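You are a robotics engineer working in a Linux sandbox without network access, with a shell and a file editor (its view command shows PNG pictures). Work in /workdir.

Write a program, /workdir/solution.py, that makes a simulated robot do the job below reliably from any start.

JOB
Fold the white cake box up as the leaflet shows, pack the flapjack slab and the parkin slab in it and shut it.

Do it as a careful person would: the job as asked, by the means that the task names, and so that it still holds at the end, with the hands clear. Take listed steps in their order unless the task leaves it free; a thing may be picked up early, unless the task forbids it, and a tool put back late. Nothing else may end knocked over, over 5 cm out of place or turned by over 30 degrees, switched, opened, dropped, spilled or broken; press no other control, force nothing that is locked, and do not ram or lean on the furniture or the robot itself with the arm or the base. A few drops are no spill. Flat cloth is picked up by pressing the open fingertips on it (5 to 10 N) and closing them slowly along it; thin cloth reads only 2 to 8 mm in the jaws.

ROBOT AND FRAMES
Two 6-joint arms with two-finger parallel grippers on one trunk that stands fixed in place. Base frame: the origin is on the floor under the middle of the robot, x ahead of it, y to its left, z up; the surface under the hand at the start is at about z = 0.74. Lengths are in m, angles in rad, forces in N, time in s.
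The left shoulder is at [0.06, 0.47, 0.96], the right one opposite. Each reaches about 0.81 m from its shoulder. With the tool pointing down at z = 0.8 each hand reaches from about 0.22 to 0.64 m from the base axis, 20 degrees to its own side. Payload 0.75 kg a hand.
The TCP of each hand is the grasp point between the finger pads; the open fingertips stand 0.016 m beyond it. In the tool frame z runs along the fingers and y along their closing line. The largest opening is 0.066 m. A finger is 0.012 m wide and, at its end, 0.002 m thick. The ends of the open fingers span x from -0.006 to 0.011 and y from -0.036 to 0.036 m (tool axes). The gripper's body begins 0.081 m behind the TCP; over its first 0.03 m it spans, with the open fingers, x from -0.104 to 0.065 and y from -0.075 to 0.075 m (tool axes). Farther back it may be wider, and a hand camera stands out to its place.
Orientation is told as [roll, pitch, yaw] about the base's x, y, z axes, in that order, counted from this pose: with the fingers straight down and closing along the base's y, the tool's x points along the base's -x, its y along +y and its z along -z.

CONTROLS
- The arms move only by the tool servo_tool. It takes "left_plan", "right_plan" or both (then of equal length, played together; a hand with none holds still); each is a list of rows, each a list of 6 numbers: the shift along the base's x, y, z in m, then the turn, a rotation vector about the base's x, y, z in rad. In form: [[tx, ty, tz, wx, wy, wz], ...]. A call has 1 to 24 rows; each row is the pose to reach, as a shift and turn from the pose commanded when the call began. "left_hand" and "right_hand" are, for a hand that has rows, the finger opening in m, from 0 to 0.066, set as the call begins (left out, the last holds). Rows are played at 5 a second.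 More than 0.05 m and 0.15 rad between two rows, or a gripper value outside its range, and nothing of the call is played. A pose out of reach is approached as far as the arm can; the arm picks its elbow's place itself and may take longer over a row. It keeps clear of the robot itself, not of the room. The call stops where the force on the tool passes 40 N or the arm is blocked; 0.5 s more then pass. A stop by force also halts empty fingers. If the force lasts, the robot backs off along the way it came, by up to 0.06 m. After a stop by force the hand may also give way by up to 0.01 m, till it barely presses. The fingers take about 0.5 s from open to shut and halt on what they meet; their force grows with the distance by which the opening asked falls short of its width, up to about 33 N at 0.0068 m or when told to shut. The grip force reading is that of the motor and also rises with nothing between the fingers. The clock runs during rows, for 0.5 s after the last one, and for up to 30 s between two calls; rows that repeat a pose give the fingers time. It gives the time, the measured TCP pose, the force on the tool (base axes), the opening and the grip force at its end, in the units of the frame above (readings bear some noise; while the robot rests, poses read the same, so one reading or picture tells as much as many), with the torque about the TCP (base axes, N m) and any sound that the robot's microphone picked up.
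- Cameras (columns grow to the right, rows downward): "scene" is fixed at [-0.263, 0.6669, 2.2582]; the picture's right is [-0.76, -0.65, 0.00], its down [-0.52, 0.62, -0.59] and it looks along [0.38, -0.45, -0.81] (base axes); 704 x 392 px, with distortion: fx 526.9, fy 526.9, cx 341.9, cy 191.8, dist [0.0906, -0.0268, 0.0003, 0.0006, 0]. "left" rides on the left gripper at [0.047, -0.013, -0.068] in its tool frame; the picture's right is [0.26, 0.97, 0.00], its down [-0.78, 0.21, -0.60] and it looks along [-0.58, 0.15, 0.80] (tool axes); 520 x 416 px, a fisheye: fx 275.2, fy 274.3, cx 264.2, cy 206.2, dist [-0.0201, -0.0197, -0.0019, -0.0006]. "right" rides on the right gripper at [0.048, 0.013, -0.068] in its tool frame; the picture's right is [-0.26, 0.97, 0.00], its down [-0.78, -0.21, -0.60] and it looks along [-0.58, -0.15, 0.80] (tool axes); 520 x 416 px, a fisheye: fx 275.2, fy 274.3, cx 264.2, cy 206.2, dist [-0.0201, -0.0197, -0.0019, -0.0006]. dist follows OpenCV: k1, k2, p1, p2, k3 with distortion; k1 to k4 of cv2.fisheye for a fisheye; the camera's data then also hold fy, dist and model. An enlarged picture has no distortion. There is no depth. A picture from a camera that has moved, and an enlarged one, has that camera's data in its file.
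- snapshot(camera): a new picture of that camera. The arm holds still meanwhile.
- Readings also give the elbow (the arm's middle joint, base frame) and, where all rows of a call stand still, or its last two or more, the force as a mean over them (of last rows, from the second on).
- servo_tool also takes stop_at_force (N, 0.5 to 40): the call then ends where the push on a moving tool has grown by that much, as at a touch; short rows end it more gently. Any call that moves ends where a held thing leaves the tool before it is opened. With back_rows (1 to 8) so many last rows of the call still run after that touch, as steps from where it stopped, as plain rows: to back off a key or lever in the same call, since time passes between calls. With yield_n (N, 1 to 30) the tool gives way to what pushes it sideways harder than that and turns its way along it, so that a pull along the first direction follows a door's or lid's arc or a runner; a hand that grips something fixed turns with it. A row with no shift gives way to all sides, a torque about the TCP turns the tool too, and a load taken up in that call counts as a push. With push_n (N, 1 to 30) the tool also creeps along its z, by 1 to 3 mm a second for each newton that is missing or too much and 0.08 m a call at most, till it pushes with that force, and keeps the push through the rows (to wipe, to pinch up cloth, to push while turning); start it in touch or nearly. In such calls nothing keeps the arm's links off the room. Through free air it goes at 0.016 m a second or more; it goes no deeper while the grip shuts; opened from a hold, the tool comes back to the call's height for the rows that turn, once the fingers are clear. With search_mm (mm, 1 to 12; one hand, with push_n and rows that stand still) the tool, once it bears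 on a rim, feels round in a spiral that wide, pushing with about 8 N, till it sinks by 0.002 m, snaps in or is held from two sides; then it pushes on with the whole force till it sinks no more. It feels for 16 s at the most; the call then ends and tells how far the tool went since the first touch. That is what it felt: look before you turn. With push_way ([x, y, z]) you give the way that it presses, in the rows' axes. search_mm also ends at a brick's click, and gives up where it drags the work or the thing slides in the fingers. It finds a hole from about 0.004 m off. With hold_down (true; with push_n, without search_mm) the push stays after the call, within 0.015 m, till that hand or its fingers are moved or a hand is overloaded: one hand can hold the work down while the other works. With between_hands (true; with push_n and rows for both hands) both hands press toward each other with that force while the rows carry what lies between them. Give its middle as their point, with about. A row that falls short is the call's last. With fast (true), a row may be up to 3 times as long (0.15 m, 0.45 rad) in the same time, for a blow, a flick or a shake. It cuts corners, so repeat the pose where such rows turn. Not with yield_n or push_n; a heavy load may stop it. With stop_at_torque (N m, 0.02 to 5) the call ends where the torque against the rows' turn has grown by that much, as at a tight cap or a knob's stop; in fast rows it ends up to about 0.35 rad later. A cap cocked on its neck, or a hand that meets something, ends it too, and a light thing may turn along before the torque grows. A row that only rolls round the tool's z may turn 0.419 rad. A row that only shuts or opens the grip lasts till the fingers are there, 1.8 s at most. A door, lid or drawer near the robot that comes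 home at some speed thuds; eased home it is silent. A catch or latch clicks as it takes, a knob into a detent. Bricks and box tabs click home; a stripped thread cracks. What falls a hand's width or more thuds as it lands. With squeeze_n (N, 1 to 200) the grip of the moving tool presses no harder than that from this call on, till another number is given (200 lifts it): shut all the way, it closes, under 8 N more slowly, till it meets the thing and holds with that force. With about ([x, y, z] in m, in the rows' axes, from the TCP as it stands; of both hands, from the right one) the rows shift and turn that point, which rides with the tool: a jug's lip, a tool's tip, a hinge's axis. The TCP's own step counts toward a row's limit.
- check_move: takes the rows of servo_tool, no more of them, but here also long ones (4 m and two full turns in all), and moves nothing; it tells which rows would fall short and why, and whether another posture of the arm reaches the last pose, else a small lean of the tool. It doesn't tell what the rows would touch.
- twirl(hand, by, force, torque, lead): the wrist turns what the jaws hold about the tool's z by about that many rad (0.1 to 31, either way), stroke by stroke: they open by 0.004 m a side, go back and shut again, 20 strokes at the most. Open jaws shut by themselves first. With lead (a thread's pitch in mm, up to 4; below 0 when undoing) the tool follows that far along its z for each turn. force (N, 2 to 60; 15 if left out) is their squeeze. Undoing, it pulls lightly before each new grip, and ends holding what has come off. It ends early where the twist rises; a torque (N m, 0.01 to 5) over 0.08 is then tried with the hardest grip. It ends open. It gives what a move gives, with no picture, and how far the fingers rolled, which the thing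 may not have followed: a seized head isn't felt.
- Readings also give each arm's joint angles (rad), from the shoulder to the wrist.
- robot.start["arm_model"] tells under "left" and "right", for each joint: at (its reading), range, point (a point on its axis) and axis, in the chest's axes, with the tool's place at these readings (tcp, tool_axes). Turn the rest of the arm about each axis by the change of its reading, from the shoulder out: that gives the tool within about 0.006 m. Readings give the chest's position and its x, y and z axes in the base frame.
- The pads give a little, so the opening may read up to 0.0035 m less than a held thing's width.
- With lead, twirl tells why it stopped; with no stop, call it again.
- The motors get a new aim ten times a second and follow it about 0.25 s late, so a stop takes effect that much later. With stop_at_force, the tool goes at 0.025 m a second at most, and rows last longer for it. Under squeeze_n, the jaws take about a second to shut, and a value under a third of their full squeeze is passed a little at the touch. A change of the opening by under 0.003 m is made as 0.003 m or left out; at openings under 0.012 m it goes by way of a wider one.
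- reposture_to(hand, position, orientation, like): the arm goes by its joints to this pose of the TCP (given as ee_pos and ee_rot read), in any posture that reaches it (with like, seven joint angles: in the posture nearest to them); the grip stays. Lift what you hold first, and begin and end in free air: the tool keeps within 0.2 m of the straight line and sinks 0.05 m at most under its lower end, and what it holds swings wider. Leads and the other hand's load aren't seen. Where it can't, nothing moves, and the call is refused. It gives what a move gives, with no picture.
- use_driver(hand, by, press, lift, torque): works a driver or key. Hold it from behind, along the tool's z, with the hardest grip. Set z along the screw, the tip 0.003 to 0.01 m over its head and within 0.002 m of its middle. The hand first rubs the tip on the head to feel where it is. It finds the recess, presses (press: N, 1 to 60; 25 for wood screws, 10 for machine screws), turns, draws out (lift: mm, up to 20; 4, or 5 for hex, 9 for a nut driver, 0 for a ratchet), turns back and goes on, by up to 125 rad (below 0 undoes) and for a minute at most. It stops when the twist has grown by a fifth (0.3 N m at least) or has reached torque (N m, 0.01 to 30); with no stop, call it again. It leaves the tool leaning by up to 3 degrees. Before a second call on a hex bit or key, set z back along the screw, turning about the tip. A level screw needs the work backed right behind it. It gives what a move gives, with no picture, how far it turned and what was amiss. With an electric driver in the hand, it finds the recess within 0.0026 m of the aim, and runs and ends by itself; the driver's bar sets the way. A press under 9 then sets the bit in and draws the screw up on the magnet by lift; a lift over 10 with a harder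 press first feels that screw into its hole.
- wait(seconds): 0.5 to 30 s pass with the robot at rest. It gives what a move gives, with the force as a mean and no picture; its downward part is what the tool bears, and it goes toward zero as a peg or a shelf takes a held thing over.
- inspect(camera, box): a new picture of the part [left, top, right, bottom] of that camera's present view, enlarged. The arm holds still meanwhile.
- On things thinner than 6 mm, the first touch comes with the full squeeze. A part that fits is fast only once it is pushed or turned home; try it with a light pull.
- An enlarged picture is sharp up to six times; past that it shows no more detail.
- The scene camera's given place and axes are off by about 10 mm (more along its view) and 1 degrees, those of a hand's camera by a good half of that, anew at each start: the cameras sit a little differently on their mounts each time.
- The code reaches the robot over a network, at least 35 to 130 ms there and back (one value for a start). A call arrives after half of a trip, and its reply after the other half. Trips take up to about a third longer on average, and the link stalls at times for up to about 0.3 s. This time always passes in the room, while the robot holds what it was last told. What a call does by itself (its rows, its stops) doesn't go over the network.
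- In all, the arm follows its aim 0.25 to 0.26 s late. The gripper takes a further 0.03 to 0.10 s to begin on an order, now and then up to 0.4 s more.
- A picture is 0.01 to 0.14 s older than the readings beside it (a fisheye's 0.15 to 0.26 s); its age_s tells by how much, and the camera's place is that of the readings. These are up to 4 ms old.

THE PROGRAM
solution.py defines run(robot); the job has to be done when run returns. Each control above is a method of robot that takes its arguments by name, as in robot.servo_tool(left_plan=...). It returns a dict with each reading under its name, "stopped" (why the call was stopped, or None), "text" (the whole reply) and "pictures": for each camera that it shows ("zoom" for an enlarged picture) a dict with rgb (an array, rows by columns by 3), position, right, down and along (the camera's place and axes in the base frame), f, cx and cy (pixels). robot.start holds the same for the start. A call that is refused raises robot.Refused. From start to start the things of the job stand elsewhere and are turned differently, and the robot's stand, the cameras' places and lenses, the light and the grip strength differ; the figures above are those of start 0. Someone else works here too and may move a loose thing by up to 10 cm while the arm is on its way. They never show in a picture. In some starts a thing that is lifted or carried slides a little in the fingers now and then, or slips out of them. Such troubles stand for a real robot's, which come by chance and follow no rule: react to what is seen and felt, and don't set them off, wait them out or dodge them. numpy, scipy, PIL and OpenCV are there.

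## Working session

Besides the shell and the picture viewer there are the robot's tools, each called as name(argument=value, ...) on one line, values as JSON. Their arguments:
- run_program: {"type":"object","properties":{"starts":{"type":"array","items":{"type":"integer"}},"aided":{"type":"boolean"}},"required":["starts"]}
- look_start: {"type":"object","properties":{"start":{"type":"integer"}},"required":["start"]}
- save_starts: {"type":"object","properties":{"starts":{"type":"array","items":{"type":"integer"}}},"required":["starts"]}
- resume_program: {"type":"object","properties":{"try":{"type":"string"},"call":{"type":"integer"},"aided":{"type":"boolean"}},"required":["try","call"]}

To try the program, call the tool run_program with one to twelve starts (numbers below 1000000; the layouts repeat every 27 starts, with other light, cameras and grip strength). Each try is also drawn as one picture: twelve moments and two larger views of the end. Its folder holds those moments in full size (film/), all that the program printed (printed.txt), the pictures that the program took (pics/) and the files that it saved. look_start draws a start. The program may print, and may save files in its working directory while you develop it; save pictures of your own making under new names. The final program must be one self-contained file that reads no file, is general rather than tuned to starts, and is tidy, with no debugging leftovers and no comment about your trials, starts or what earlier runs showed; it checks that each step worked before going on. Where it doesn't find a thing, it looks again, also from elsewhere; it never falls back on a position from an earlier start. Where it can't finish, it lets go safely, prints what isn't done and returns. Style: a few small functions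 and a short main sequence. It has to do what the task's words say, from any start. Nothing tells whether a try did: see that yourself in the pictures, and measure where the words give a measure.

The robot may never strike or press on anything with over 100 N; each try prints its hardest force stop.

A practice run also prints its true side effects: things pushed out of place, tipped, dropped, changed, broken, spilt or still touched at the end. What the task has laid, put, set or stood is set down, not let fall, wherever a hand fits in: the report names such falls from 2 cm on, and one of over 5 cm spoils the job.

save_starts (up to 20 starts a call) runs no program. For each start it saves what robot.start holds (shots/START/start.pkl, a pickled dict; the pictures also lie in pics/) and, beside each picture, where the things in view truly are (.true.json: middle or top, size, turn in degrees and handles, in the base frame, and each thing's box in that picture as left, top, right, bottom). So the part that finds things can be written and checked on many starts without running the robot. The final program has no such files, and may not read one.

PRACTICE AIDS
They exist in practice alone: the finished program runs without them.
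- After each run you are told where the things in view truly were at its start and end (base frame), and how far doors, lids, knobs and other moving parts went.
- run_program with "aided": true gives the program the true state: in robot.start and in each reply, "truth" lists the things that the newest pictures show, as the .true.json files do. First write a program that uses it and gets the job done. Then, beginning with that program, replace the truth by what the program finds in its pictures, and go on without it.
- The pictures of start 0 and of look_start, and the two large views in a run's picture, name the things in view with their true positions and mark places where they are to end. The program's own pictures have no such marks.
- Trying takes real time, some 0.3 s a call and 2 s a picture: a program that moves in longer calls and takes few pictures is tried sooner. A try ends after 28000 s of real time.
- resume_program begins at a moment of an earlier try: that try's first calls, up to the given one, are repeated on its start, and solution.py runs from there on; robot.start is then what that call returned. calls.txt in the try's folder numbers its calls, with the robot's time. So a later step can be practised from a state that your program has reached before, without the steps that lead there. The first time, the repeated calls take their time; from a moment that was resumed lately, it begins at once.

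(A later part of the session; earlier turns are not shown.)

```bash
cd /workdir/f; cat c_see.py d_moves.py
```

```text
# ---------------------------------------------------------------- pictures

def table_grid(x, y, cell, height=0.0):
    """Points on or over the table between the limits x and y; rows run along y."""
    return np.stack(np.broadcast_arrays(*np.meshgrid(np.arange(*x, cell), np.arange(*y, cell)), TABLE + height), -1)


def sample(image, pixels, order=1):
    """An image's values at these pixels; zero outside it."""
    if image.ndim == 3:
        return np.stack([sample(image[..., k], pixels) for k in range(3)], -1)
    return map_coordinates(image, [pixels[..., 1], pixels[..., 0]], order=order)


def ramp(value, low, high):
    return np.clip((value - low) / (high - low), 0, 1)


class View:
    """A picture of a hand's fisheye camera, its colours balanced on the white card."""

    def __init__(self, arm, data):
        given = pose(np.array([data["right"], data["down"], data["along"]]).T, np.array(data["position"]) * 1000)
        self.arm, self.q = arm, inverse(arm.name, given @ inv(MOUNT[arm.name]), arm.q)
        self.focal, self.centre, self.dist = vec(data["f"], data["fy"]), vec(data["cx"], data["cy"]), data["dist"]
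        self.rgb = cv2.GaussianBlur(np.asarray(data["rgb"], np.float32), (0, 0), 0.7)
        if arm.white is None:
            seen = sample(self.rgb, self.project(table_grid((200, 560), (-350, 350), 5))).reshape(-1, 3)
            white = np.median(seen[seen[:, 2] >= np.percentile(seen[:, 2], 88)], 0)
            arm.white = np.float32(white / white.max())
            arm.clear = np.ones(self.rgb.shape[:2], np.float32)
        self.rgb /= arm.white
        tint = np.log((self.rgb[..., 2] + 2) / (self.rgb[..., 0] + 2))
        card = ramp(tint, -0.2, -0.12) * ramp(self.rgb[..., 2], 60, 110)
        self.kind = card - ramp(tint, -0.22, -0.32) * ramp(self.rgb[..., 0], 40, 70)
        self.area = 1

    def camera(self, error=None):
        return self.arm.tool(self.q, error) @ self.arm.mount

    def cardness(self):
        """For each pixel: 1 for card, -1 for wood, 0 for what is too dark to tell or hidden by the fingers."""
        return self.kind * self.arm.clear

    def confine(self, far):
        """Leave the pale things on both sides of the work, the robot's stand and the leaflet, out of the evidence."""
        ys = 60 * np.sinh(np.linspace(-4.5, 4.5, 40))
        outline = self.project([(180, y, TABLE) for y in ys] + [(far, -y, TABLE) for y in ys])
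        self.area = cv2.fillPoly(np.zeros(self.kind.shape, np.uint8), [np.int32(outline)], 1)

    def evidence(self):
        return np.minimum(self.cardness(), self.area)

    def project(self, points, camera=None):
        Q = put(inv(self.camera() if camera is None else camera), points)
        r = np.hypot(Q[..., 0], Q[..., 1])
        a = np.minimum(np.arctan2(r, Q[..., 2]), 1.35)
        bent = a * np.polyval([*self.dist[::-1], 1], a * a)
        return Q[..., :2] * (bent / np.maximum(r, 1e-9))[..., None] * self.focal + self.centre

    def across(self, points, tangents, camera):
        """Pixels of points on edges, and the edges' normals in the picture."""
        u = self.project(points, camera)
        t = unit(self.project(points + tangents, camera) - u)
        return u, np.c_[-t[:, 1], t[:, 0]]


FINGER_EDGES = np.array([[18.27, 22.32, -33.87], [8.33, 1.77, 14.8], [8.33, 0, 14.8], [-1.53, -0.07, 14.8], [-24.26, 6.09, -49.71]])
MOUNT_SPREAD = vec(6, 6, 6, 0.007, 0.007, 0.007)


def find_mount(arm, views):
    """Find the hand camera's true place on the gripper from the outline of the open fingers."""
    points, tangents = [], []
    for s in (-1, 1):
        V = (FINGER_EDGES + (0, arm.opening / 2, 0)) * (1, s, 1)
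        for a, ts in ((0, np.linspace(0.1, 0.95, 14)), (2, np.linspace(0.25, 0.75, 4)), (3, np.linspace(0.05, 0.85, 16))):
            points += [V[a] + (V[a + 1] - V[a]) * t for t in ts]
            tangents += [unit(V[a + 1] - V[a]) * s] * len(ts)
    brightest, x = np.max([v.rgb.max(2) for v in views], 0), np.zeros(6)

    def camera(x):
        return pose(turn(x[3:]) @ MOUNT[arm.name][:3, :3], MOUNT[arm.name][:3, 3] + x[:3])

    def miss(x):
        return ((views[0].project(points, camera(x)) - found) * n).sum(1)[good]

    for span in (40, 30, 16, 8, 4, 3):
        u, n = views[0].across(np.array(points), np.array(tangents), camera(x))
        offsets = np.arange(-span - 1, span + 1.1, 0.5)
        light = sample(brightest, u[:, None] + offsets[:, None] * n[:, None])
        score = (light[:, 4:] - light[:, :-4]) * (light[:, :-4] < 0.7 * light[:, 4:]) * (np.minimum.accumulate(light, 1)[:, :-4] < 135)
        weight = score ** 2 * (np.abs(np.arange(score.shape[1]) - score.argmax(1)[:, None]) < 4)
        found, good = u + (weight @ offsets[2:-2] / (weight.sum(1) + 1e-9))[:, None] * n, score.max(1) > 20
        x = least_squares(lambda x: np.r_[miss(x), x / MOUNT_SPREAD * span / 8], x, x_scale=MOUNT_SPREAD, loss="cauchy",
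                          f_scale=span / 5, max_nfev=12).x
    arm.mount = camera(x)
    arm.clear = cv2.erode(np.float32(brightest > 125), np.ones((5, 5)))
    return np.sum(np.abs(miss(x)) < 0.7) / len(points)


# ---------------------------------------------------------------- finding the box

def along_outline(outline, spacing, inset):
    """Points along an anticlockwise outline, with their outward normals."""
    rows = []
    for a, b in zip(outline, np.roll(outline, -1, 0)):
        length = np.linalg.norm(b - a)
        for t in np.arange(inset, length - inset + 1e-6, spacing):
            rows.append([*(a + (b - a) * t / length), 0, (b[1] - a[1]) / length, (a[0] - b[0]) / length, 0])
    return np.array(rows).reshape(-1, 6)


FACES = {name: along_outline(panel[3], 10, 0)[:, :3] for name, panel in PANELS.items()}
RIMS = [along_outline(panel[3], 4, 3) for panel in PANELS.values()]
RIM, RIM_PANEL = np.concatenate(RIMS), np.concatenate([np.full(len(rim), k) for k, rim in enumerate(RIMS)])
CELL = 5
GROUND = table_grid((50, 750), (-600, 600), CELL)


def shadow(box, shape, project):
    """Which pixels the card covers under a projection."""
    mask = np.zeros(shape[:2], np.uint8)
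    for name, outline in FACES.items():
        for face in project(put(box.place(name), [outline, outline + (0, 0, CARD)])):
            cv2.fillPoly(mask, [np.int32(face * 8)], 1, shift=3)
    return mask


def search(box, views, turns, reach, play=0):
    """Shift and turn the box to where it best covers the card in the views, each of which may be off by play."""
    def onto_ground(points):
        drop = (eye[2] - TABLE) / np.maximum(eye[2] - points[..., 2:], 30)
        return ((eye + (points - eye) * drop) - GROUND[0, 0])[..., :2] / CELL

    maps = [(view.camera()[:3, 3], sample(view.evidence(), view.project(GROUND))) for view in views]
    cells, results = reach // CELL, []
    for angle in turns:
        trial, total = box.at(*(box.spot + (0, 0, angle))), 0
        for eye, cardness in maps:
            mask = shadow(trial, GROUND.shape, onto_ground)
            pattern = 1.5 * np.float32(mask) - 0.5 * cv2.dilate(mask, np.ones((9, 9)))
            score = cv2.matchTemplate(np.float32(np.pad(cardness, cells)), np.float32(pattern), cv2.TM_CCORR)
            total = total + cv2.dilate(score, np.ones((2 * play // CELL + 1,) * 2))
        total = cv2.GaussianBlur(total, (0, 0), play / CELL + 0.3)
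        row, column = np.unravel_index(total.argmax(), total.shape)
        results.append((total.max(), trial.spot + ((column - cells) * CELL, (row - cells) * CELL, 0)))
    return box.at(*max(results, key=lambda r: r[0])[1])


def places(box):
    return np.array([box.place(name) for name in PANELS])


def carry(frames, points):
    """Each point by its own frame."""
    return np.einsum("nij,nj->ni", frames[:, :3, :3], points) + frames[:, :3, 3]


def silhouette(view, box, camera):
    """The rim points that should stand against the table: index, flat point, pixel and outward normal."""
    frames = places(box)
    eye = np.array([put(inv(T), camera[:3, 3]) for T in frames])[RIM_PANEL]
    points = RIM[:, :3].copy()
    points[:, 2] = CARD * ((eye[:, 2] > CARD / 2) != (((eye - points) * RIM[:, 3:]).sum(1) > 0))
    frames = frames[RIM_PANEL]
    here = carry(frames, points)
    u, n = view.across(here, carry(frames, points + np.cross((0, 0, 1), RIM[:, 3:])) - here, camera)
    n *= np.sign(((view.project(carry(frames, points + RIM[:, 3:]), camera) - u) * n).sum(1))[:, None]
    free = 1 - shadow(box, np.multiply(view.rgb.shape, 3), lambda p: view.project(p, camera) * 3)
    beyond = u[:, None] + vec(0.7, 2, 4, 6)[:, None] * n[:, None]
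    keep = (sample(free, beyond * 3, 0) * sample(view.arm.clear, beyond, 0)).all(1) & (unit(put(inv(camera), here))[:, 2] > 0.45)
    return np.flatnonzero(keep), points[keep], u[keep], n[keep]


def card_edges(view, u, n, span):
    """Along each normal: offsets, and how much the picture there looks like a step from card to wood."""
    offsets = np.arange(-span - 2.5, span + 2.6, 0.5)
    pixels = u[:, None] + offsets[:, None] * n[:, None]
    blue, cardness = sample(view.rgb[..., 2], pixels), sample(view.cardness(), pixels)
    step = np.maximum(blue[:, 4:-6] - blue[:, 6:-4], 0) / (blue[:, :-10] + 1)
    return offsets[5:-5], (step * (cardness[:, :-10] > 0.1) * (cardness[:, 10:] < -0.1) / 0.15) ** 2


def align(model, views, spread, blurs):
    """Fit model(x) -> (box, camera poses) to the card's edges in the views; spread is how far x may be from zero.
    Gives x, and for each view the share of the box's outline that was found."""
    x = np.zeros(len(spread))
    for blur in blurs:
        box, cameras = model(x)
        trials = [(places(b), c) for b, c in (model(x + d) for d in np.diag(spread * 0.01))]
        slopes, edges = [], []
        for k, view in enumerate(views):
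            index, points, u, n = silhouette(view, box, cameras[k])
            slopes.append(np.array([((view.project(carry(f[RIM_PANEL[index]], points), c[k]) - u) * n).sum(1) for f, c in trials]).T * 100)
            offsets, likely = card_edges(view, u, n, np.ceil(3 * blur + 1))
            edges.append(likely / np.maximum(likely.sum(1, keepdims=True), 2))
        J, likely, change = np.concatenate(slopes), np.concatenate(edges), np.zeros(len(x))
        for _ in range(6):
            chance = likely * np.exp(-0.5 * ((offsets - (J @ change)[:, None]) / blur) ** 2)
            total = chance.sum(1)
            weight, target = total / (total + 0.05), chance @ offsets / (total + 1e-9)
            trust = J.T * weight / (1.5 * blur) ** 2
            change = np.linalg.solve(trust @ J + np.eye(len(x)), trust @ target - x / spread)
        x = x + change * spread
    return x, [part.sum() / (len(part) + 10) for part in np.split(weight > 0.5, np.cumsum([len(e) for e in edges])[:-1])]


ARM_SPREAD = np.r_[8, 8, 4, np.radians([0.7, 0.7, 0.7, 1, 1, 1, 3, 3, 1.5])]


def calibrate(arms, views, box):
    """Fit both arms' errors and the flat blank's place to the views together."""
    def model(x):
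        return box.at(*(box.spot + x[:3])), [view.camera(x[3:].reshape(2, -1)[arms.index(view.arm)]) for view in views]

    x, found = align(model, views, np.r_[40, 40, 8, ARM_SPREAD, ARM_SPREAD], (24, 18, 13, 9, 6, 4, 2.5, 1.5, 1, 1))
    return model(x)[0], x[3:].reshape(2, -1), found


def cover(box, views):
    """By how many pixels the box covers more card than wood."""
    return sum((shadow(box, view.rgb.shape, lambda p: view.project(p, camera)) * view.evidence()).sum()
               for view in views for camera in [view.camera()])


def refine(box, views, panels=()):
    """The box put right by the views, above all in these panels' angles, and how much of its outline they show."""
    def model(x):
        angles = {name: box.angles[name] + d for name, d in zip(spread, x[3:])}
        return box.at(*(box.spot + x[:3])).folded(angles), [view.camera() for view in views]

    spread = {name: 3 for name in ("base", "back wall", "far side", "near side") if box.angles[name] > 15}
    spread.update({name: 4 for name in PANELS if PANELS[name][0] in spread and "ear" in name and box.angles[name] < 50})
    spread.update(dict.fromkeys(panels, 6))
    x, found = align(model, views, np.r_[8, 8, 3, list(spread.values())], (4, 2.5, 1.5, 1, 1))
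    return model(x)[0], np.mean(found)


def track(box, views, panels):
    """Like refine, for a box that may be far from where it was and panels that may be at any angle."""
    expected = box.angles
    for turns, reach in ((range(-48, 49, 4), 200), (range(-6, 7, 2), 40), (range(-2, 3, 2), 15)):
        box = search(box, views, turns, reach)
        for name in panels:
            trials = [box.folded({name: a}) for a in np.arange(0, 105, 4.0)]
            box = max(trials, key=lambda b: cover(b, views) - abs(b.angles[name] - expected[name]))
    return refine(box, views, panels)


def table_edge(views):
    """Where the wood begins in all views alike; zero if that is too near the robot to matter."""
    grid, votes = table_grid((230, 360), (-400, 400), 2), 0
    for view in views:
        pixels = view.project(grid)
        shades, wood = np.log(sample(view.rgb, pixels) + 10), sample(view.cardness(), pixels) < -0.5
        step = np.abs(shades[:, 6:] - shades[:, :-6]).max(2) > 0.25
        votes = votes + (step & wood[:, 6:] & (sample(view.arm.clear, pixels)[:, :-6] > 0.5)).mean(0) / len(views)
    return grid[0, votes.argmax() + 3, 0] * (votes.max() > 0.12)


# ---------------------------------------------------------------- finding the slabs

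SLAB = vec(110, 50, 20)
BANDS = {"parkin slab": ((1, -2, 1), 0.35, 0.6), "flapjack slab": ((-1, 1, 0), 0.0, 0.15)}  # a mix of log R, G, B and its limits


def find_slab(view, name, x, y, cell):
    """The best match for a slab's band and label between the limits x and y: its score and its spot."""
    grid = table_grid(x, y, cell, SLAB[2] + 1)
    shades = np.log(sample(view.rgb, view.project(grid)) + 4)
    mix, low, high = BANDS[name]
    band = np.float32(ramp(shades @ mix, low, high) * (shades.max(2) > np.log(40)))
    label = np.float32(ramp(shades[..., 2] - shades[..., 0], -0.3, -0.15) * ramp(shades[..., 2], np.log(80), np.log(120)))
    around, results = table_grid((-44, 44 + cell), (-44, 44 + cell), cell), []
    for yaw in np.arange(0, 180, 2.0):
        u, v, _ = np.moveaxis(np.abs(around @ rz(np.radians(yaw))), 2, 0)
        inside = ramp(u, 24.5, 22.5) * ramp(v, 26, 24)
        parts = [inside * ramp(v, 9.5, 11.5), inside * ramp(v, 11.5, 9.5), ramp(u, 22.5, 24.5) * (u < 34) * (v < 25)]
        stripes, middle, ends = (np.float32(part / part.sum()) for part in parts)
        score = np.sqrt(np.maximum(cv2.filter2D(band, -1, stripes - ends - middle / 2), 0) * (cv2.filter2D(label, -1, middle - ends) + 0.2).clip(0))
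        row, column = np.unravel_index(score.argmax(), score.shape)
        results.append((score.max(), vec(*grid[row, column, :2], yaw)))
    return max(results, key=lambda r: r[0])


# ---------------------------------------------------------------- moves of a hand

FRONT, BACK = "right", "left"  # the hands at the box's front wall and at its lid
SHUT, HARD = 0.0, 200
TRIES, ATTEMPTS = 3, 4


def down(force):
    return vec(0, 0, -force)


def outpost(hand, x, y, z, heading, tilt, roll):
    """A tool pose given for the left hand, or its mirror image for the right one."""
    s = SIGN[hand]
    return pose(lean(s * heading, tilt, s * roll), (x, -s * y, z))


def touching(point, R, way=(0, 0, -1)):
    """Tool pose that has at point the corner of the shut fingertips that is foremost along way."""
    return tool_at(point, R, max((vec(x, y, 15) for x in (-1.5, 8.3) for y in (-1.8, 1.8)), key=lambda corner: R @ corner @ way))


def site(rig, x, y, yaw, room):
    """A spot for the box that has this much room to the table's edge."""
    return vec(max(x, rig.edge + room), y, yaw)


def wrist_for(arm, poses):
    """Joint angles at the first pose, in the wrist's posture that keeps clear of the joints' ends along all of them."""
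    def room(q):
        least = min(joint_room(q), 0.3)
        for A, B in zip(poses, poses[1:]):
            for t in (0.25, 0.5, 0.75, 1):
                q = arm.joints(blend(A, B, t), q)
                least = min(least, joint_room(q))
        return least

    q = arm.joints(poses[0])
    if q is None or max(room(q), room(flipped(q))) < 0:
        raise Failed(f"the {arm.name} arm cannot reach its work")
    return max(q, flipped(q), key=room)


def aloft(arm, q):
    """The joint angles q with the arm raised at the shoulder till the hand is above everything on the table."""
    raise_by = np.clip((1000 - arm.tool(q)[2, 3]) / 450, 0, 0.5)
    return q - (0, raise_by, 0, 0, 0, 0)


PARK = (340, 340, 1040, 90, 30, 0)


def park(rig, hand):
    """Stand a free hand, open, at its own end of the table, its camera toward the work."""
    arm = rig.arms[hand]
    q = arm.reachable(outpost(hand, *PARK), REST)
    if np.abs(arm.aim - q).max() > 0.01:
        rig.swing(hand, aloft(arm, arm.aim), OPEN)
        rig.posture(hand, q)


def hover(rig, hand, poses, grip=None):
    """Bring a free hand down from on high to the first of these poses."""
    arm = rig.arms[hand]
    q = wrist_for(arm, poses)
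    rig.posture(hand, aloft(arm, q))
    rig.swing(hand, q, grip)


def confirm(rig, hand, box):
    """Check that the box is still where it was seen; a place that was doubted and then seen again is trusted."""
    seen, found = refine(box, [rig.picture(hand)])
    if (found < 0.35 or np.abs(seen.spot - box.spot).max() > 25) and np.abs(box.spot - rig.doubted).max() > 5:
        rig.doubted = box.spot
        raise Failed("the box has been moved")


def glance(rig, hand, box):
    """The box that the other hand holds, put right by a picture from this parked one."""
    seen, found = refine(box, [rig.picture(hand)])
    if found < 0.35:
        raise Failed("the box has slipped from the fingers")
    return seen


def come(rig, hand, path, opening, back=35, up=90, watch=None, within=1.2):
    """Bring a free hand to the start of a path: to above it, then down, then along its fingers.
    On the way it checks that the box watch has not been moved."""
    poses = [stop[0] if isinstance(stop, tuple) else stop for stop in path]
    behind = backed(poses[0], back)
    hover(rig, hand, [raised(behind, up), behind] + poses, OPEN if watch else opening)
    if watch:
        confirm(rig, hand, watch)
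    rig.reach(hand, behind, step=18, grip=opening, within=3 if back else within)
    if back:
        rig.reach(hand, poses[0], step=8, within=within)


def shut(rig, hand, squeeze=HARD):
    """Close the fingers where the hand stands; gives the opening that is left."""
    arm = rig.arms[hand]
    rig.move(hand, arm.tool(arm.aim), grip=SHUT, hold=4, squeeze_n=squeeze)
    return arm.opening


def pinch(rig, hand, squeeze=HARD):
    if not 0.7 < shut(rig, hand, squeeze) < 22:
        raise Failed("the fingers have missed the wall of the box")


def leave(rig, hand, opening, back, up):
    """Stop pushing, set the fingers and draw the hand back along them, then up."""
    arm = rig.arms[hand]
    T = arm.tool(arm.aim)
    rig.move(hand, (T, FREE), grip=opening, hold=3)
    rig.move(hand, backed(T, back), raised(backed(T, back), up), step=15, squeeze_n=HARD)


def let_go(rig):
    """Get both hands clear of whatever they were doing."""
    for hand in (BACK, FRONT):
        arm = rig.arms[hand]
        arm.aim = arm.q
        if arm.tool()[2, 3] < 980:
            try:
                leave(rig, hand, min(arm.opening + 12, OPEN), 40, 0)
            except Failed:
                arm.aim = arm.q
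        park(rig, hand)


def press(rig, hand, box, x, y, R, force):
    """Hold the flat card down with the shut fingertips; gives the hand's pose."""
    T = box.pose @ touching((x, y, CARD), R)
    come(rig, hand, [raised(T, 8)], SHUT, back=0, up=70, watch=box, within=3)
    rig.move(hand, T, (T, down(force)), step=4)
    return T


# ---------------------------------------------------------------- looking

LOOKS = [PARK, (365, 70, 910, 58, 15, 0), (415, 70, 890, 90, 15, -60), (365, 45, 860, 20, 20, -100), (390, 95, 860, 100, 25, 70),
         (375, 95, 850, 90, 40, 180), (345, 50, 860, 20, 20, 55), (390, 110, 900, -90, 12, 180)]
ELSEWHERE = [(340, 140, 1040, 70, 10, 0), (300, 250, 1040, 30, 10, 0)]


def tour(rig, hand, stations):
    """Pictures from these stations, beginning and ending parked."""
    arm, views = rig.arms[hand], []
    for station in stations:
        rig.swing(hand, arm.reachable(outpost(hand, *station), arm.aim), OPEN)
        arm.learn_sag()
        views.append(rig.picture(hand))
    rig.swing(hand, arm.reachable(outpost(hand, *PARK), arm.aim))
    return views


def survey(rig):
    """Find the flat blank, calibrate the cameras and arms on it, and have its lid to the left."""
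    arms = list(rig.arms.values())
    for _ in range(TRIES):
        for hand in HANDS:
            park(rig, hand)
        views = {hand: tour(rig, hand, LOOKS) for hand in HANDS}
        mounted = min(find_mount(rig.arms[hand], views[hand]) for hand in HANDS)
        views = views["left"] + views["right"]
        box, errors, found = calibrate(arms, views, search(Box((380, 0, 0)), views, range(-90, 270, 10), 250, play=25))
        if mounted > 0.6 and np.mean(found) > 0.65 and sorted(found)[1] > 0.4:
            for arm, error in zip(arms, errors):
                arm.error = error
            rig.edge = table_edge(views)
            x, y, yaw = box.spot
            if yaw > 90:
                rig.reflect()
            return Box((x, -y, 180 - yaw)) if yaw > 90 else box
    raise Failed("the flat box cannot be made out")


def look(rig, guesses, panels=()):
    """Park the hands and find the box and the angles of these panels, starting from each guess, the likeliest first."""
    for hand in HANDS:
        park(rig, hand)
    views = [rig.picture(hand) for hand in HANDS]
    for _ in range(2):
        for view in views:
            view.confine(max(500, guesses[0].spot[0] + 70))
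        boxes = [box for box, found in (track(guess, views, panels) for guess in guesses) if found > 0.45]
        if boxes:
            return boxes[np.argmax([cover(box, views) - 80 * k for k, box in enumerate(boxes)])]
        views = tour(rig, "left", ELSEWHERE) + tour(rig, "right", ELSEWHERE)
    raise Failed("the box cannot be made out")
```

```bash
cd /workdir/f; cat e_steps.py g_main.py
```

```text
# ---------------------------------------------------------------- moving the box

SLIDE_LEAD = vec(1.07, 1.07, 1.2)  # the card trails the fingers


def slide(rig, box, spot):
    """Both hands press on the flat blank and slide it to a spot."""
    nearest = max(280, rig.edge + 20)
    stages = [box.at(*(box.spot + (spot - box.spot) * SLIDE_LEAD * t)) for t in np.linspace(0, 1, 7)]

    def path(hand, point):
        return [touching(put(stage.pose, (*point, CARD)), lean(SIGN[hand] * 90, 35)) for stage in stages]

    def margin(paths):
        front, back = (np.array(paths[hand])[:, :3] for hand in (FRONT, BACK))
        reach = [np.linalg.norm(T[:, :, 3] - HAND * T[:, :, 2] - SHOULDER[hand], axis=1) for hand, T in ((FRONT, front), (BACK, back))]
        return min(575 - np.max(reach), min(front[:, 0, 3].min(), back[:, 0, 3].min()) - nearest, nearest + 265 - front[:, 0, 3].max(),
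                   (back - front)[:, 1, 3].min() - 100, np.linalg.norm((back - front)[:, :, 3], axis=1).min() - 150)

    options = [[path(hand, (x, y)) for x in (-40, 0, 40) for y in ys] for hand, ys in ((FRONT, (-105, -45, 10)), (BACK, (60, 100, 150, 200)))]
    paths = max(({FRONT: front, BACK: back} for front in options[0] for back in options[1]), key=margin)
    for hand, path in paths.items():
        come(rig, hand, [raised(path[0], 8), path[-1]], SHUT, back=0, up=60, watch=box, within=4)
    rig.move_both({hand: [path[0], (path[0], down(12))] for hand, path in paths.items()}, step=4)
    ways = {hand: [unit(B[:3, 3] - A[:3, 3]) * 5 + down(12) for A, B in zip(path, path[1:])] for hand, path in paths.items()}
    rig.move_both({hand: [(path[0], ways[hand][0]), *zip(path[1:], ways[hand])] for hand, path in paths.items()}, step=8, hold=2)
    rig.move_both({hand: [(path[-1], FREE), raised(path[-1], 50)] for hand, path in paths.items()}, step=12)
    return box.at(*spot)


def front_grip(box, slant=0):
    return box.place("base") @ tool_at((0, -73.2, 22), lean(0, slant))


def take_front(rig, box, goal, slant=0):
    """The front hand pinches the front wall and takes the box to goal, rocking it on its back crease if need be."""
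    path = [front_grip(box.folded({"base": angle}), slant) for angle in np.linspace(box.angles["base"], goal.angles["base"], 4)]
    path.append(front_grip(goal, slant))
    come(rig, FRONT, path, 40, back=45, up=15, watch=box)
    pinch(rig, FRONT)
    rig.move(FRONT, *path[1:], step=9, hold=2)


def rocked(box, on_lid):
    """The box with its bent back crease lying on its lid, or on its base."""
    bend = box.angles["base"] + box.angles["back wall"]
    return box.folded({"base": bend * on_lid, "back wall": bend * (not on_lid)})


def carry_box(rig, box, spot, on_lid):
    goal = rocked(box, on_lid).at(*spot)
    take_front(rig, box, goal, 18)
    leave(rig, FRONT, 40, 45, 15)
    return goal


# ---------------------------------------------------------------- folding the sides, wings and flap

class Edge:
    """Stops for an open hand whose outer fingertip works at the free edge of a flat panel."""
    OPENING = 44

    def __init__(self, box, name, along, roll, rock, slant, tilt):
        _, way, self.crease, outline = PANELS[name]
        self.pose, self.out, self.length = box.pose, vec(*way, 0), (outline @ way).max() - self.crease
        self.along, self.roll, self.rock, self.slant, self.tilt = along, roll, rock, slant, tilt

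    def stop(self, reach, height, inward, upward, slant, tilt=10, yaw=0, corner=0):
        out, side = self.out, np.cross((0, 0, 1), self.out)
        R = lean(np.degrees(np.arctan2(out[1], out[0])), 0, self.roll)
        R = rz(np.radians(yaw)) @ turn(side * np.radians(tilt)) @ turn(out * np.radians(slant)) @ R
        tip = vec(3.4 + 4.9 * corner * np.sign(R[:, 0] @ side), self.OPENING / 2 * np.sign(R[:, 1] @ out), 15)
        T = self.pose @ tool_at(out * (self.crease + reach) + np.abs(side) * self.along + (0, 0, height), R, tip)
        return T, self.pose[:3, :3] @ (vec(0, 0, upward) - out * inward)

    def beside(self, height, upward=0):
        return self.stop(self.length + 8, height, 0, upward, 0, 10, 12 * self.rock, self.rock)

    def catching(self, force):
        """One corner of the tip lifts the edge a little by friction, and the other corner swings in under it."""
        s = self.rock
        return [self.stop(self.length, height, inward, upward, s * slant, 10, s * yaw, s) for height, inward, upward, slant, yaw in
                ((0, 4, -2, 0, 12), (0, force, -2, 0, 12), (5, force, 1, 20, 12), (5, force, 2, 20, -3))]

    def pushing(self, degrees, force=5, away=0):
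        a, L, t = np.radians(degrees), self.length, np.clip((degrees - 45) / 45, 0, 1)
        slant, tilt = 20 * self.rock * (1 - t) + self.slant * t, np.interp(degrees, (0, 30), (10, self.tilt))
        if degrees < 50:
            inward = np.interp(degrees, (15, 45), (18, 9)) * force / 5
            return self.stop(L * np.cos(a) + away, L * np.sin(a) - 4, inward, 0.6 * force, slant, tilt, -3 * self.rock, -self.rock)
        reach, height = 0.75 * L * np.cos(a) + 1.5 * np.sin(a), 1.5 + 0.75 * L * np.sin(a) - 1.5 * np.cos(a)
        return self.stop(reach + away, height, force * np.sin(a), force * np.cos(a), slant, tilt, 0, -np.sign(slant))


# For each panel: where the front hand presses, how the back hand meets the edge, and how far it bends the crease.
EDGE_FOLDS = {
    "far side": ((-15, -50), (26, -90, -1, -33, 28), 147),
    "near side": ((10, -48), (6, -90, 1, 22, 18), 147),
    "far wing": ((-22, 168), (232, -90, -1, -35, 9), 160),
    "near wing": ((32, 168), (222, -90, 1, 17, 25), 160),
    "flap": ((0, 150), (-2, 90, 1, 5, 30), 118),
}
HOLD = 25


def fold_edge(rig, box, name):
    """One hand holds the card down; the other turns a panel up by its edge and overbends it, so that it stays upright."""
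    def lift(*stops, **options):
        """Gives how far the finger has gone on beyond its aim."""
        against = [(holding, down(hold) - 0.6 * vec(*push) * (1, 1, 0)) for _, push in stops]
        rig.move_both({BACK: stops, FRONT: against}, **options)
        return -arm.lag() @ box.pose[:3, :3] @ edge.out

    def catch(force):
        """Feel for the table, then lift the edge; tells whether the finger has kept it."""
        lift(edge.beside(7), edge.beside(0, -5), step=4, hold=2)
        edge.pose = raised(edge.pose, np.clip(arm.lag()[2], -4, 4))
        stops = edge.catching(force) + [edge.pushing(a) for a in (15, 30, 45)]
        beyond = max(lift(stop, step=3) for stop in stops[:2])
        if all(lift(stop, step=3) < max(beyond, 0) + 15 for stop in stops[2:]):
            return True
        lift((raised(arm.tool(arm.aim), 12), FREE), edge.beside(20), step=8, hold=2)
        return False

    point, manner, top = EDGE_FOLDS[name]
    edge, arm, angle = Edge(box, name, *manner), rig.arms[BACK], box.angles[name]
    start = [edge.beside(7), *edge.catching(0)] if angle < 20 else [edge.pushing(min(angle - 8, 70), 0, away=8)]
    holding = press(rig, FRONT, box, *point, lean(90, 35), HOLD)
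    come(rig, BACK, start + [edge.pushing(a) for a in (45, 90, top)], edge.OPENING, back=0, up=60, within=2)
    hold, push = HOLD - np.clip(np.linalg.norm(rig.arms[FRONT].force) - 28, 0, 6), 7
    if angle < 20 and not any(catch(force) for force in (18, 21, 24)):
        raise Failed(f"the finger slips off the edge of the {name}")
    for degrees in (60, 78, 96, (96 + top) / 2, top, top):
        lift(edge.pushing(degrees, push), step=5, hold=1)
        push = np.clip(push - 0.3 * arm.lag() @ unit(arm.push), 4, 12)
    rig.call("wait", seconds=5)
    lift(edge.pushing(115, 0), edge.pushing(85, 0), edge.stop(26, 0.7 * edge.length + 6, 0, 0, edge.slant, edge.tilt), step=8)
    leave(rig, BACK, edge.OPENING, 40, 50)
    park(rig, BACK)
    leave(rig, FRONT, SHUT, 30, 60)
    return box


# ---------------------------------------------------------------- folding the ears, the front wall and the back wall

TIPPING = (352, -90, 1, 70)


def side_grip(box, side):
    s = PANELS[side][1][0]
    return box.place(side) @ tool_at((99 * s, 15, CARD / 2), lean(-90 - 58 * s, 90, 90 * s))


def steady(rig, box, side):
    """The back hand takes a side, slides the box to where its front is worked on and presses it down there."""
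    goal = box.at(*site(rig, 375, 10, 0, 103)).folded({side: 90})
    there = side_grip(goal, side)
    come(rig, BACK, [side_grip(box, side), there], 40, back=50, up=30, watch=box, within=2)
    pinch(rig, BACK)
    rig.move(BACK, there, there, there, (there, down(12)), step=12, hold=2)
    return goal


def sweep_ear(rig, hand, box, name, R, top):
    """Shut fingers sweep an ear round by its top edge, past the square so that it stays there."""
    side, (x, y), stops = PANELS[name][0], np.sign(PANELS[name][3][0]), []
    for angle in np.linspace(min(box.angles[name], 30) - 20, top, 8):
        frame = box.folded({name: angle, side: np.interp(angle, (-20, 40), (box.angles[side] - 8, 87))}).place(name)
        point = put(frame, (x * 128, y * 103, -10.5))
        stops.append((tool_at(point, box.pose[:3, :3] @ R, vec(2.4, 0, 1)), frame[:3, 2] * np.clip(angle / 40, 0, 3)))
    come(rig, hand, stops, SHUT, back=0, up=50, within=2)
    rig.move(hand, *stops[1:], step=8)
    rig.call("wait", seconds=6)
    rig.move(hand, stops[5], (stops[4][0], FREE), raised(stops[4][0], 50), step=10)


def sweep_ears(rig, hand, box, headings, tilt, top):
    """Fold those of the ears that are not yet folded, while the other hand holds the box."""
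    box = glance(rig, hand, box)
    for name, heading in headings.items():
        if box.angles[name] < 60:
            sweep_ear(rig, hand, box, name, lean(heading, tilt), top)
    park(rig, hand)
    return box


def fold_front_ear(rig, box, name, heading):
    box = sweep_ears(rig, FRONT, steady(rig, box, PANELS[name][0]), {name: heading}, 25, 135)
    leave(rig, BACK, 40, 55, 50)
    return box


def fold_back_ears(rig, box):
    """These ears must stay fully square, or their lower edges jam against the back wall when it is folded."""
    goal = box.at(*site(rig, *TIPPING))
    take_front(rig, box, goal)
    rig.move(FRONT, (front_grip(goal), down(12)))
    box = sweep_ears(rig, BACK, goal, {"far back ear": -70, "near back ear": -110}, 30, 153)
    leave(rig, FRONT, 40, 45, 30)
    return box


def rolling(box, wall, roll, tilt, opening, force):
    """A stop with the inner fingertip on the inner part of the front wall."""
    frame = box.folded({"front wall": wall, "wall top": roll, "inner wall": roll}).place("inner wall")
    R = box.place("base")[:3, :3] @ rx(np.radians(tilt)) @ DOWN
    return tool_at(put(frame, (0, -164, 0)), R, TIP + (0, opening / 2 + 1, 0)), frame[:3, 2] * force


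def astride(box, opening, height, tilt=0, y=-78):
    """Tool pose with the fingers on both sides of the front wall and the outer one's tip at y."""
    return box.pose @ tool_at((0, y, height), rx(np.radians(tilt)) @ DOWN, TIP - (0, opening / 2, 0))


def scoop_front_wall(rig, box, held):
    """The back hand lifts the front of the flat blank; the front hand gets under it and stands the wall up."""
    there, under = side_grip(held, "near side"), raised(rolling(box, 0, 0, 48, 0, 0)[0], 8)
    rig.move(BACK, (there, FREE), side_grip(held.folded({"base": 9}), "near side"))
    come(rig, FRONT, [pose(p=(0, -35, 0)) @ under, rolling(box, 90, 90, 0, 8, 0)], SHUT, back=15, up=60)
    rig.move(FRONT, under, rolling(box.folded({"base": 9}), 20, 4, 48, 0, 1), step=8)
    rig.move_both({BACK: [there, (there, down(14))],
                   FRONT: [rolling(box, 38, 9, 44, 0, 2), rolling(box, 45, 11, 42, 0, 3)]})
    rig.move(FRONT, rolling(box, 55, 14, 38, 44, 3), grip=44, step=9, hold=1)
    rig.move(FRONT, *[rolling(box, wall, roll, tilt, 44, force) for wall, roll, tilt, force in
                      ((75, 19, 30, 4), (90, 25, 24, 5), (91, 35, 18, 6), (91, 45, 12, 6), (90, 55, 5, 6))], step=5)


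def right_front_wall(rig, box):
    """Stand up a front wall that has sprung half open."""
    path = [astride(box, 44, 30, 45, -150), astride(box, 44, 36, 30, -80), astride(box, 44, 34, 5, -82)]
    come(rig, FRONT, path, 44, back=15, up=60)
    rig.move(FRONT, *[(T, box.pose[:3, :3] @ (0, 3, -force)) for T, force in zip(path[1:], (0, 5))], step=6)


def pinch_front_wall(rig, box):
    """Roll the inner part down, then pinch and rock till it lies flat against the outer part."""
    arm = rig.arms[FRONT]
    rig.move(FRONT, rolling(box, 90, 65, 0, 35, 6), grip=35, squeeze_n=HARD, step=5)
    opening, height = 28, 15
    for _ in range(ATTEMPTS):
        rig.move(FRONT, (astride(box, opening, height), down(2)), grip=opening, step=5)
        rig.move(FRONT, (astride(box, opening - 8, 10), FREE), grip=SHUT, step=5, hold=3)
        for tilt in (6, 12, 18, 0):
            rig.move(FRONT, astride(box, arm.opening, 10, tilt), step=5, hold=2)
        if arm.opening < 10:
            break
        opening, height = arm.opening + 6, 8
    leave(rig, FRONT, 30, 55, 30)


def fold_front_wall(rig, box):
    held = steady(rig, box, "near side")
    box = glance(rig, FRONT, held)
    if box.angles["front wall"] < 35:
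        scoop_front_wall(rig, box, held)
    else:
        right_front_wall(rig, box)
    pinch_front_wall(rig, box)
    seat_tabs(rig, box)
    park(rig, FRONT)
    leave(rig, BACK, 40, 55, 50)
    return box


def seat_tabs(rig, box, watch=None):
    """Press on the front wall's top till both of its tabs have clicked home in their slots."""
    places = [box.pose @ tool_at((x, -72, 51), lean(90, 0)) for x in (0, 40, -40)]
    come(rig, FRONT, [raised(places[0], 10)], SHUT, back=0, up=50, watch=watch)
    for T in places:
        rig.move(FRONT, raised(T, 10), T, (T, down(20)), step=4, hold=3)
        rig.move(FRONT, (T, FREE), raised(T, 30), step=10)
        if rig.clicks >= 2:
            break
    return box


def fold_back_wall(rig, box):
    """Hold the back wall flat and tip the tray up against it; the box then lies on its lid, with the crease bent."""
    def tipping(degrees, force, away=0):
        frame = box.folded({"base": degrees}).place("base")
        return tool_at(put(frame, (0, -78.5 - away, 27)), box.pose[:3, :3] @ lean(90, 45, 90)), frame[:3, :3] @ (0, force, force / 10)

    press(rig, BACK, box, 0, 113, turn(np.radians([-36, 3, 0])) @ lean(120, 0), 22)
    stops = [tipping(0, 0, 10)] + [tipping(angle, 11) for angle in np.linspace(0, 90, 10)]
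    come(rig, FRONT, stops, SHUT, back=15, up=60)
    rig.move(FRONT, stops[1], hold=3)
    rig.move(FRONT, *stops[2:], step=7)
    rig.call("wait", seconds=5)
    rig.move(FRONT, *[tipping(angle, 3) for angle in (75, 60, 50)], tipping(45, 0, 12), step=8)
    leave(rig, FRONT, SHUT, 20, 30)
    park(rig, FRONT)
    leave(rig, BACK, SHUT, 30, 60)
    return box


# ---------------------------------------------------------------- the slabs

SLAB_LOOKS = [(300, 350, 1000, 0, 0, 0), (450, 350, 1000, 0, 0, 0), (300, 130, 1020, 0, 0, 0), (430, 130, 1020, 0, 0, 0),
              (230, 470, 1000, 20, 0, 0), (450, 500, 1000, 0, 0, 0)]
SLOTS = {BACK: -32, FRONT: 30.5}
ROUTES = {BACK: [(0, 330, 182), (0, 130, 182), (0, 0, 66)], FRONT: [(0, -170, 66), (0, 0, 66)]}  # over the lid, over the front wall


def sight_slabs(rig, names):
    """Where these slabs lie, from as many stations as it takes."""
    spots = {}
    for station in SLAB_LOOKS:
        for hand in HANDS:
            if len(spots) < len(names):
                view = tour(rig, hand, [station])[0]
                seen = {name: find_slab(view, name, (150, 720), (-620, 620), 4) for name in names if name not in spots}
                spots.update({name: spot for name, (score, spot) in seen.items() if score > 0.62})
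    if len(spots) < len(names):
        raise Failed("a slab cannot be found")
    return spots


def slab_grips(arm, spot, goal, leans):
    """The best pair of tool poses to take a slab at spot and to have it at the pose goal.
    leans are the turns of the hand, about the goal's x and y, that may be used."""
    def merit(pair):
        q, p = arm.joints(pair[0]), arm.joints(pair[1])
        if q is None or p is None:
            return -100
        stretch = max(np.linalg.norm(put(T, (0, 0, -HAND)) - SHOULDER[arm.hand]) for T in pair)
        return min(joint_room(q), joint_room(p), 0.3) * 5 - 0.1 * np.abs(q - p).sum() - max(stretch - 545, 0) / 40 - 4 * pair[0][2, 2]

    places = [goal @ tool_at((0, 0, 8), turn(np.radians([*leaning, 0])) @ lean(heading, 0)) for leaning in leans for heading in (0, 180)]
    return max(((on_table(*(spot + (0, 0, flip))) @ inv(goal) @ T, T) for T in places for flip in (0, 180)), key=merit)


def take_slab(rig, hand, name, spot, grip):
    """Take a slab, looking at it again on the way down; gives the pose in which it was taken."""
    for above in (110, 30):
        rig.reach(hand, raised(grip, above), step=15, within=2)
        score, seen = find_slab(rig.picture(hand), name, *[(c - 60, c + 60) for c in spot[:2]], 1.5)
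        seen[2] = spot[2] + (seen[2] - spot[2] + 90) % 180 - 90
        if score < 0.6 or np.abs(seen - spot).max() > (40 if above > 50 else 10):
            raise Failed(f"the {name} has been moved")
        grip, spot = on_table(*seen) @ inv(on_table(*spot)) @ grip, seen
    rig.reach(hand, raised(grip, 25), grip, step=8)
    if not 44 < shut(rig, hand, 4) < 54:
        raise Failed(f"the fingers have missed the {name}")
    return grip


def move_slab(rig, hand, name, spot, goal, leans, route):
    """Carry a slab to the pose goal by a route of offsets from it, and set it down; if that fails, put it back."""
    arm = rig.arms[hand]
    grip, place = slab_grips(arm, spot, goal, leans)
    stops = [pose(p=offset) @ place for offset in route]
    hover(rig, hand, [raised(grip, 110), grip, *stops], OPEN)
    grip = take_slab(rig, hand, name, spot, grip)
    lifted = raised(grip, min(route[0][2], 70))
    try:
        rig.move(hand, raised(grip, 10), step=8)
        rig.move(hand, lifted, *stops, step=20, hold=2)
        rig.reach(hand, stops[-1])
        rig.reach(hand, raised(place, 10), step=10)
        rig.move(hand, place, step=3, hold=2)
    except Failed:
        if arm.opening > 44:
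            passed = np.argmin([np.linalg.norm((T - arm.tool())[:2, 3]) for T in [lifted] + stops])
            rig.move(hand, raised(arm.tool(), 20), *stops[:passed][::-1], lifted, grip, step=12, hold=2)
        raise
    leave(rig, hand, 56, 50, 30)
    park(rig, hand)


def side_of(spot):
    return BACK if spot[1] > 0 else FRONT


def clear_slabs(rig, box):
    """Put the slabs at the table's ends, out of the way of the folding."""
    leans = [(a, b) for a in (-7, 0, 7) for b in (-20, 0, 20)]
    for _ in range(2 * TRIES):
        spots = {name: spot for name, spot in sight_slabs(rig, BANDS).items() if abs(spot[1]) < 435 + 35 * abs(np.sin(np.radians(spot[2])))}
        if not spots:
            return box
        try:
            for name, spot in spots.items():
                move_slab(rig, side_of(spot), name, spot, on_table(450, np.sign(spot[1]) * 455, 0), leans, [(0, 0, 10)])
        except Failed:
            let_go(rig)
    raise Failed("the slabs cannot be moved")


def is_packed(box, spot):
    corners = put(inv(box.pose) @ on_table(*spot), [SLAB * (a, b, 0) / 2 for a in (-1, 1) for b in (-1, 1)])
    return (np.abs(corners[:, :2]) < (83, 75)).all()


def pack_slabs(rig, box):
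    for name, spot in sight_slabs(rig, BANDS).items():
        if not is_packed(box, spot):
            hand = side_of(spot)
            goal = box.pose @ pose(rz(np.pi / 2), (SLOTS[hand], 3, CARD))
            move_slab(rig, hand, name, spot, goal, [(0, -6 * SIGN[hand])], ROUTES[hand])
    if not all(is_packed(box, spot) for spot in sight_slabs(rig, BANDS).values()):
        raise Failed("a slab is not in the box")
    return box


# ---------------------------------------------------------------- shutting the lid

# The back wall's and the lid's angles, the push, where along the lid the upper fingertip is, and the fingers' tilt.
LID_PATH = [(52, 0, 2, 248, 45), (68, 0, 2, 248, 45), (80, 0, 2, 240, 45), (90, 0, 2, 225, 45),
            (90, 15, 2, 205, 42), (90, 30, 3, 188, 38), (90, 45, 3, 176, 34), (90, 58, 3, 170, 32)]
# A lid that has sprung open again is pushed at its foot first, or its wings would land on the back ears.
SPRUNG_PATH = [(50, 48, 1, 137, 35), (70, 45, 4, 137, 35), (90, 45, 5, 137, 33), (90, 58, 3, 170, 32)]
LID_OPENING = 60


def closing(box, wall, lid, force, y, tilt, away=0):
    """A stop with the back hand's upper finger on the lid's outside, or under its end while it leans far back."""
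    frame, R = box.folded({"back wall": wall, "lid": lid}).place("lid"), box.pose[:3, :3] @ lean(-90, tilt, 90)
    upper = vec(0, np.sign(R[2, 1]), 0)
    point = put(frame, (0, y, -away)) if wall + lid > 69 else put(frame, (0, 269, -away)) + 20 * unit(R[:, 2] - 0.42 * R @ upper)
    return tool_at(point, R, TIP + upper * (LID_OPENING / 2 + 1)), frame[:3, 2] * force


def backing(box, lid, force, support=0):
    """Like closing, with the lower finger behind the back wall to take the push on the flap."""
    T, push = closing(box, 90, lid, force, 180, np.interp(lid, (62, 70, 77, 90), (35.5, 29.5, 25.5, 21)))
    return T, push - box.pose[:3, 1] * support


def tucking(box, lid, flap, force):
    frame = box.folded({"back wall": 90, "lid": lid, "flap": flap}).place("flap")
    return touching(put(frame, (0, 293, 0)), box.pose[:3, :3] @ lean(90, 55, 90), frame[:3, 2]), frame[:3, 2] * force


def raise_lid(rig, box):
    """The back hand brings the lid over while the front hand steadies the box."""
    wall, lid = box.angles["back wall"], box.angles["lid"]
    path = SPRUNG_PATH if wall + lid > 75 else [(wall, lid, 1, 248, 45)] + [stage for stage in LID_PATH if stage[0] > wall]
    resting = touching(put(box.pose, (0, -69, 51)), box.pose[:3, :3] @ lean(90, 55, 90))
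    waiting = backed(resting, 58)
    come(rig, FRONT, [raised(resting, 8), waiting, tucking(box, 62, -10, 0)], SHUT, back=0, up=40, watch=box)
    rig.move(FRONT, resting, (resting, down(10)), step=4)
    come(rig, BACK, [closing(box, *path[0], away=10), backing(box, 90, 0)], LID_OPENING, back=50, up=10)
    rig.move(BACK, *[closing(box, *stage) for stage in path], step=8)
    rig.move(BACK, backing(box, 60, 2.5, 2), step=4, hold=2)
    rig.move(FRONT, (resting, FREE), waiting, raised(waiting, 70), step=12)


def tuck_flap(rig, box):
    """The front hand bends the flap back under the lid; both hands lower it inside the front wall."""
    def tuck(*stages):
        rig.move_both({BACK: [backing(box, lid, 2.5 + force / 3, force) for lid, _, force in stages],
                       FRONT: [tucking(box, *stage) for stage in stages]}, step=4, hold=2)

    rig.reach(FRONT, tucking(box, 62, -10, 0)[0], step=10)
    rig.move(FRONT, tucking(box, 62, 20, 0), tucking(box, 62, 45, 0))
    tuck((62, 68, 0), (62, 85, 3), (62, 100, 5.5), (62, 112, 7))
    force = 7
    for lids in ((62,), (64,), (70, 75, 78)):
        shortfall = (rig.arms[BACK].lag() - rig.arms[FRONT].lag()) @ box.pose[:3, 1]
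        force = np.clip(force + 0.3 * shortfall, 5, 12)
        tuck(*[(lid, 112, force) for lid in lids])
    rig.move(BACK, backing(box, 83, 9, force), step=3, hold=2)
    rig.move_both({BACK: [backing(box, 86, 10)], FRONT: [(backed(tucking(box, 78, 112, 0)[0], 12), FREE)]}, step=3)
    leave(rig, FRONT, SHUT, 40, 20)


def shut_lid(rig, box):
    if box.angles["back wall"] + box.angles["lid"] < 155:
        raise_lid(rig, box)
        tuck_flap(rig, box)
    else:
        come(rig, BACK, [backing(box, 62, 0), backing(box, 90, 0)], LID_OPENING, back=30, up=30, watch=box)
    rig.move(BACK, backing(box, 93, 15), step=3, hold=4)
    rig.call("wait", seconds=5)
    leave(rig, BACK, OPEN, 40, 30)
    return box


# ---------------------------------------------------------------- the job

def poses_of(box):
    """The ways in which the box may be lying."""
    return [box, rocked(box, box.angles["base"] < 15)] if 15 < box.angles["base"] + box.angles["back wall"] < 70 else [box]


def bring(rig, box, spot, on_lid):
    """Move the box to a spot, unless it lies there."""
    for _ in range(ATTEMPTS):
        if (np.abs(box.spot - spot) < (12, 22, 5)).all() and (box.angles["base"] > 15) == on_lid:
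            return box
        box = carry_box(rig, box, spot, on_lid) if box.angles["front wall"] > 45 else slide(rig, box, spot)
        box = look(rig, poses_of(box))
    raise Failed("the box does not go where it is needed")


def carry_out(rig, box, action, spot, on_lid, folds, least):
    """Do a step until it has worked. folds are the angles that it should leave, least those that must be seen."""
    for _ in range(ATTEMPTS):
        trouble = None
        try:
            if spot:
                box = bring(rig, box, site(rig, *spot), on_lid)
            box = action(rig, box)
        except Failed as error:
            trouble = error
            let_go(rig)
        done, sprung = box.folded(folds), box.folded({name: 0.6 * folds[name] for name in least})
        guesses = poses_of(box) + [done] * bool(folds) if trouble else poses_of(done) + [box] * bool(folds)
        box = look(rig, guesses + [sprung] * (len(least) > 1), least)
        short = [name for name in least if box.angles[name] < least[name]]
        if not short and (least or not trouble):
            return box
    raise trouble or Failed(f"the {short[0]} does not stay folded")


def edge_step(name, spot, angle, least):
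    return f"folding the {name}", lambda rig, box: fold_edge(rig, box, name), spot, "side" not in name, {name: angle}, {name: least}


def ear_step(name, heading):
    return f"folding the {name}", lambda rig, box: fold_front_ear(rig, box, name, heading), None, False, {name: 80}, {name: 50}


ROLLED = dict.fromkeys(["front wall", "wall top", "inner wall", "far side", "near side", "far front ear", "near front ear"], 89.5)
PACKING = (343, -12, 0, 85)
STEPS = [
    ("clearing the table", clear_slabs, None, False, {}, {}),
    edge_step("far side", (326, 70, 19, 66), 84, 70),
    edge_step("near side", (420, 12, 6, 158), 84, 70),
    ear_step("near front ear", 115),
    ear_step("far front ear", 90),
    ("folding the front wall", fold_front_wall, None, False, ROLLED, {"front wall": 83, "wall top": 70, "inner wall": 70}),
    ("folding the back ears", fold_back_ears, None, False, {"far back ear": 92, "near back ear": 92}, {"far back ear": 50, "near back ear": 50}),
    ("folding the back wall", fold_back_wall, TIPPING, False, {"base": 37}, {"base": 25}),
    edge_step("far wing", TIPPING, 89, 80),
    edge_step("near wing", (433, -180, 3, 158), 89, 80),
    edge_step("flap", (371, -150, 0, 85), 65, 48),
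    ("locking the front wall's tabs", lambda rig, box: seat_tabs(rig, box, box), PACKING, False, {}, {}),
    ("packing the slabs", pack_slabs, PACKING, False, {}, {}),
    ("shutting the lid", shut_lid, PACKING, False, {"back wall": 89, "lid": 91}, {"back wall": 80, "lid": 82}),
]


def run(robot):
    rig, left_to_do = Rig(robot), ["finding the box"] + [step[0] for step in STEPS]
    try:
        box = survey(rig)
        for what, *step in STEPS:
            left_to_do.pop(0)
            box = carry_out(rig, box, *step)
        print("The box is folded, packed and shut.")
    except (Failed, robot.Refused) as trouble:
        print(f"Not done: {', '.join(left_to_do)} ({trouble}).")
        try:
            let_go(rig)
        except (Failed, robot.Refused):
            print("The hands could not be parked.")
```

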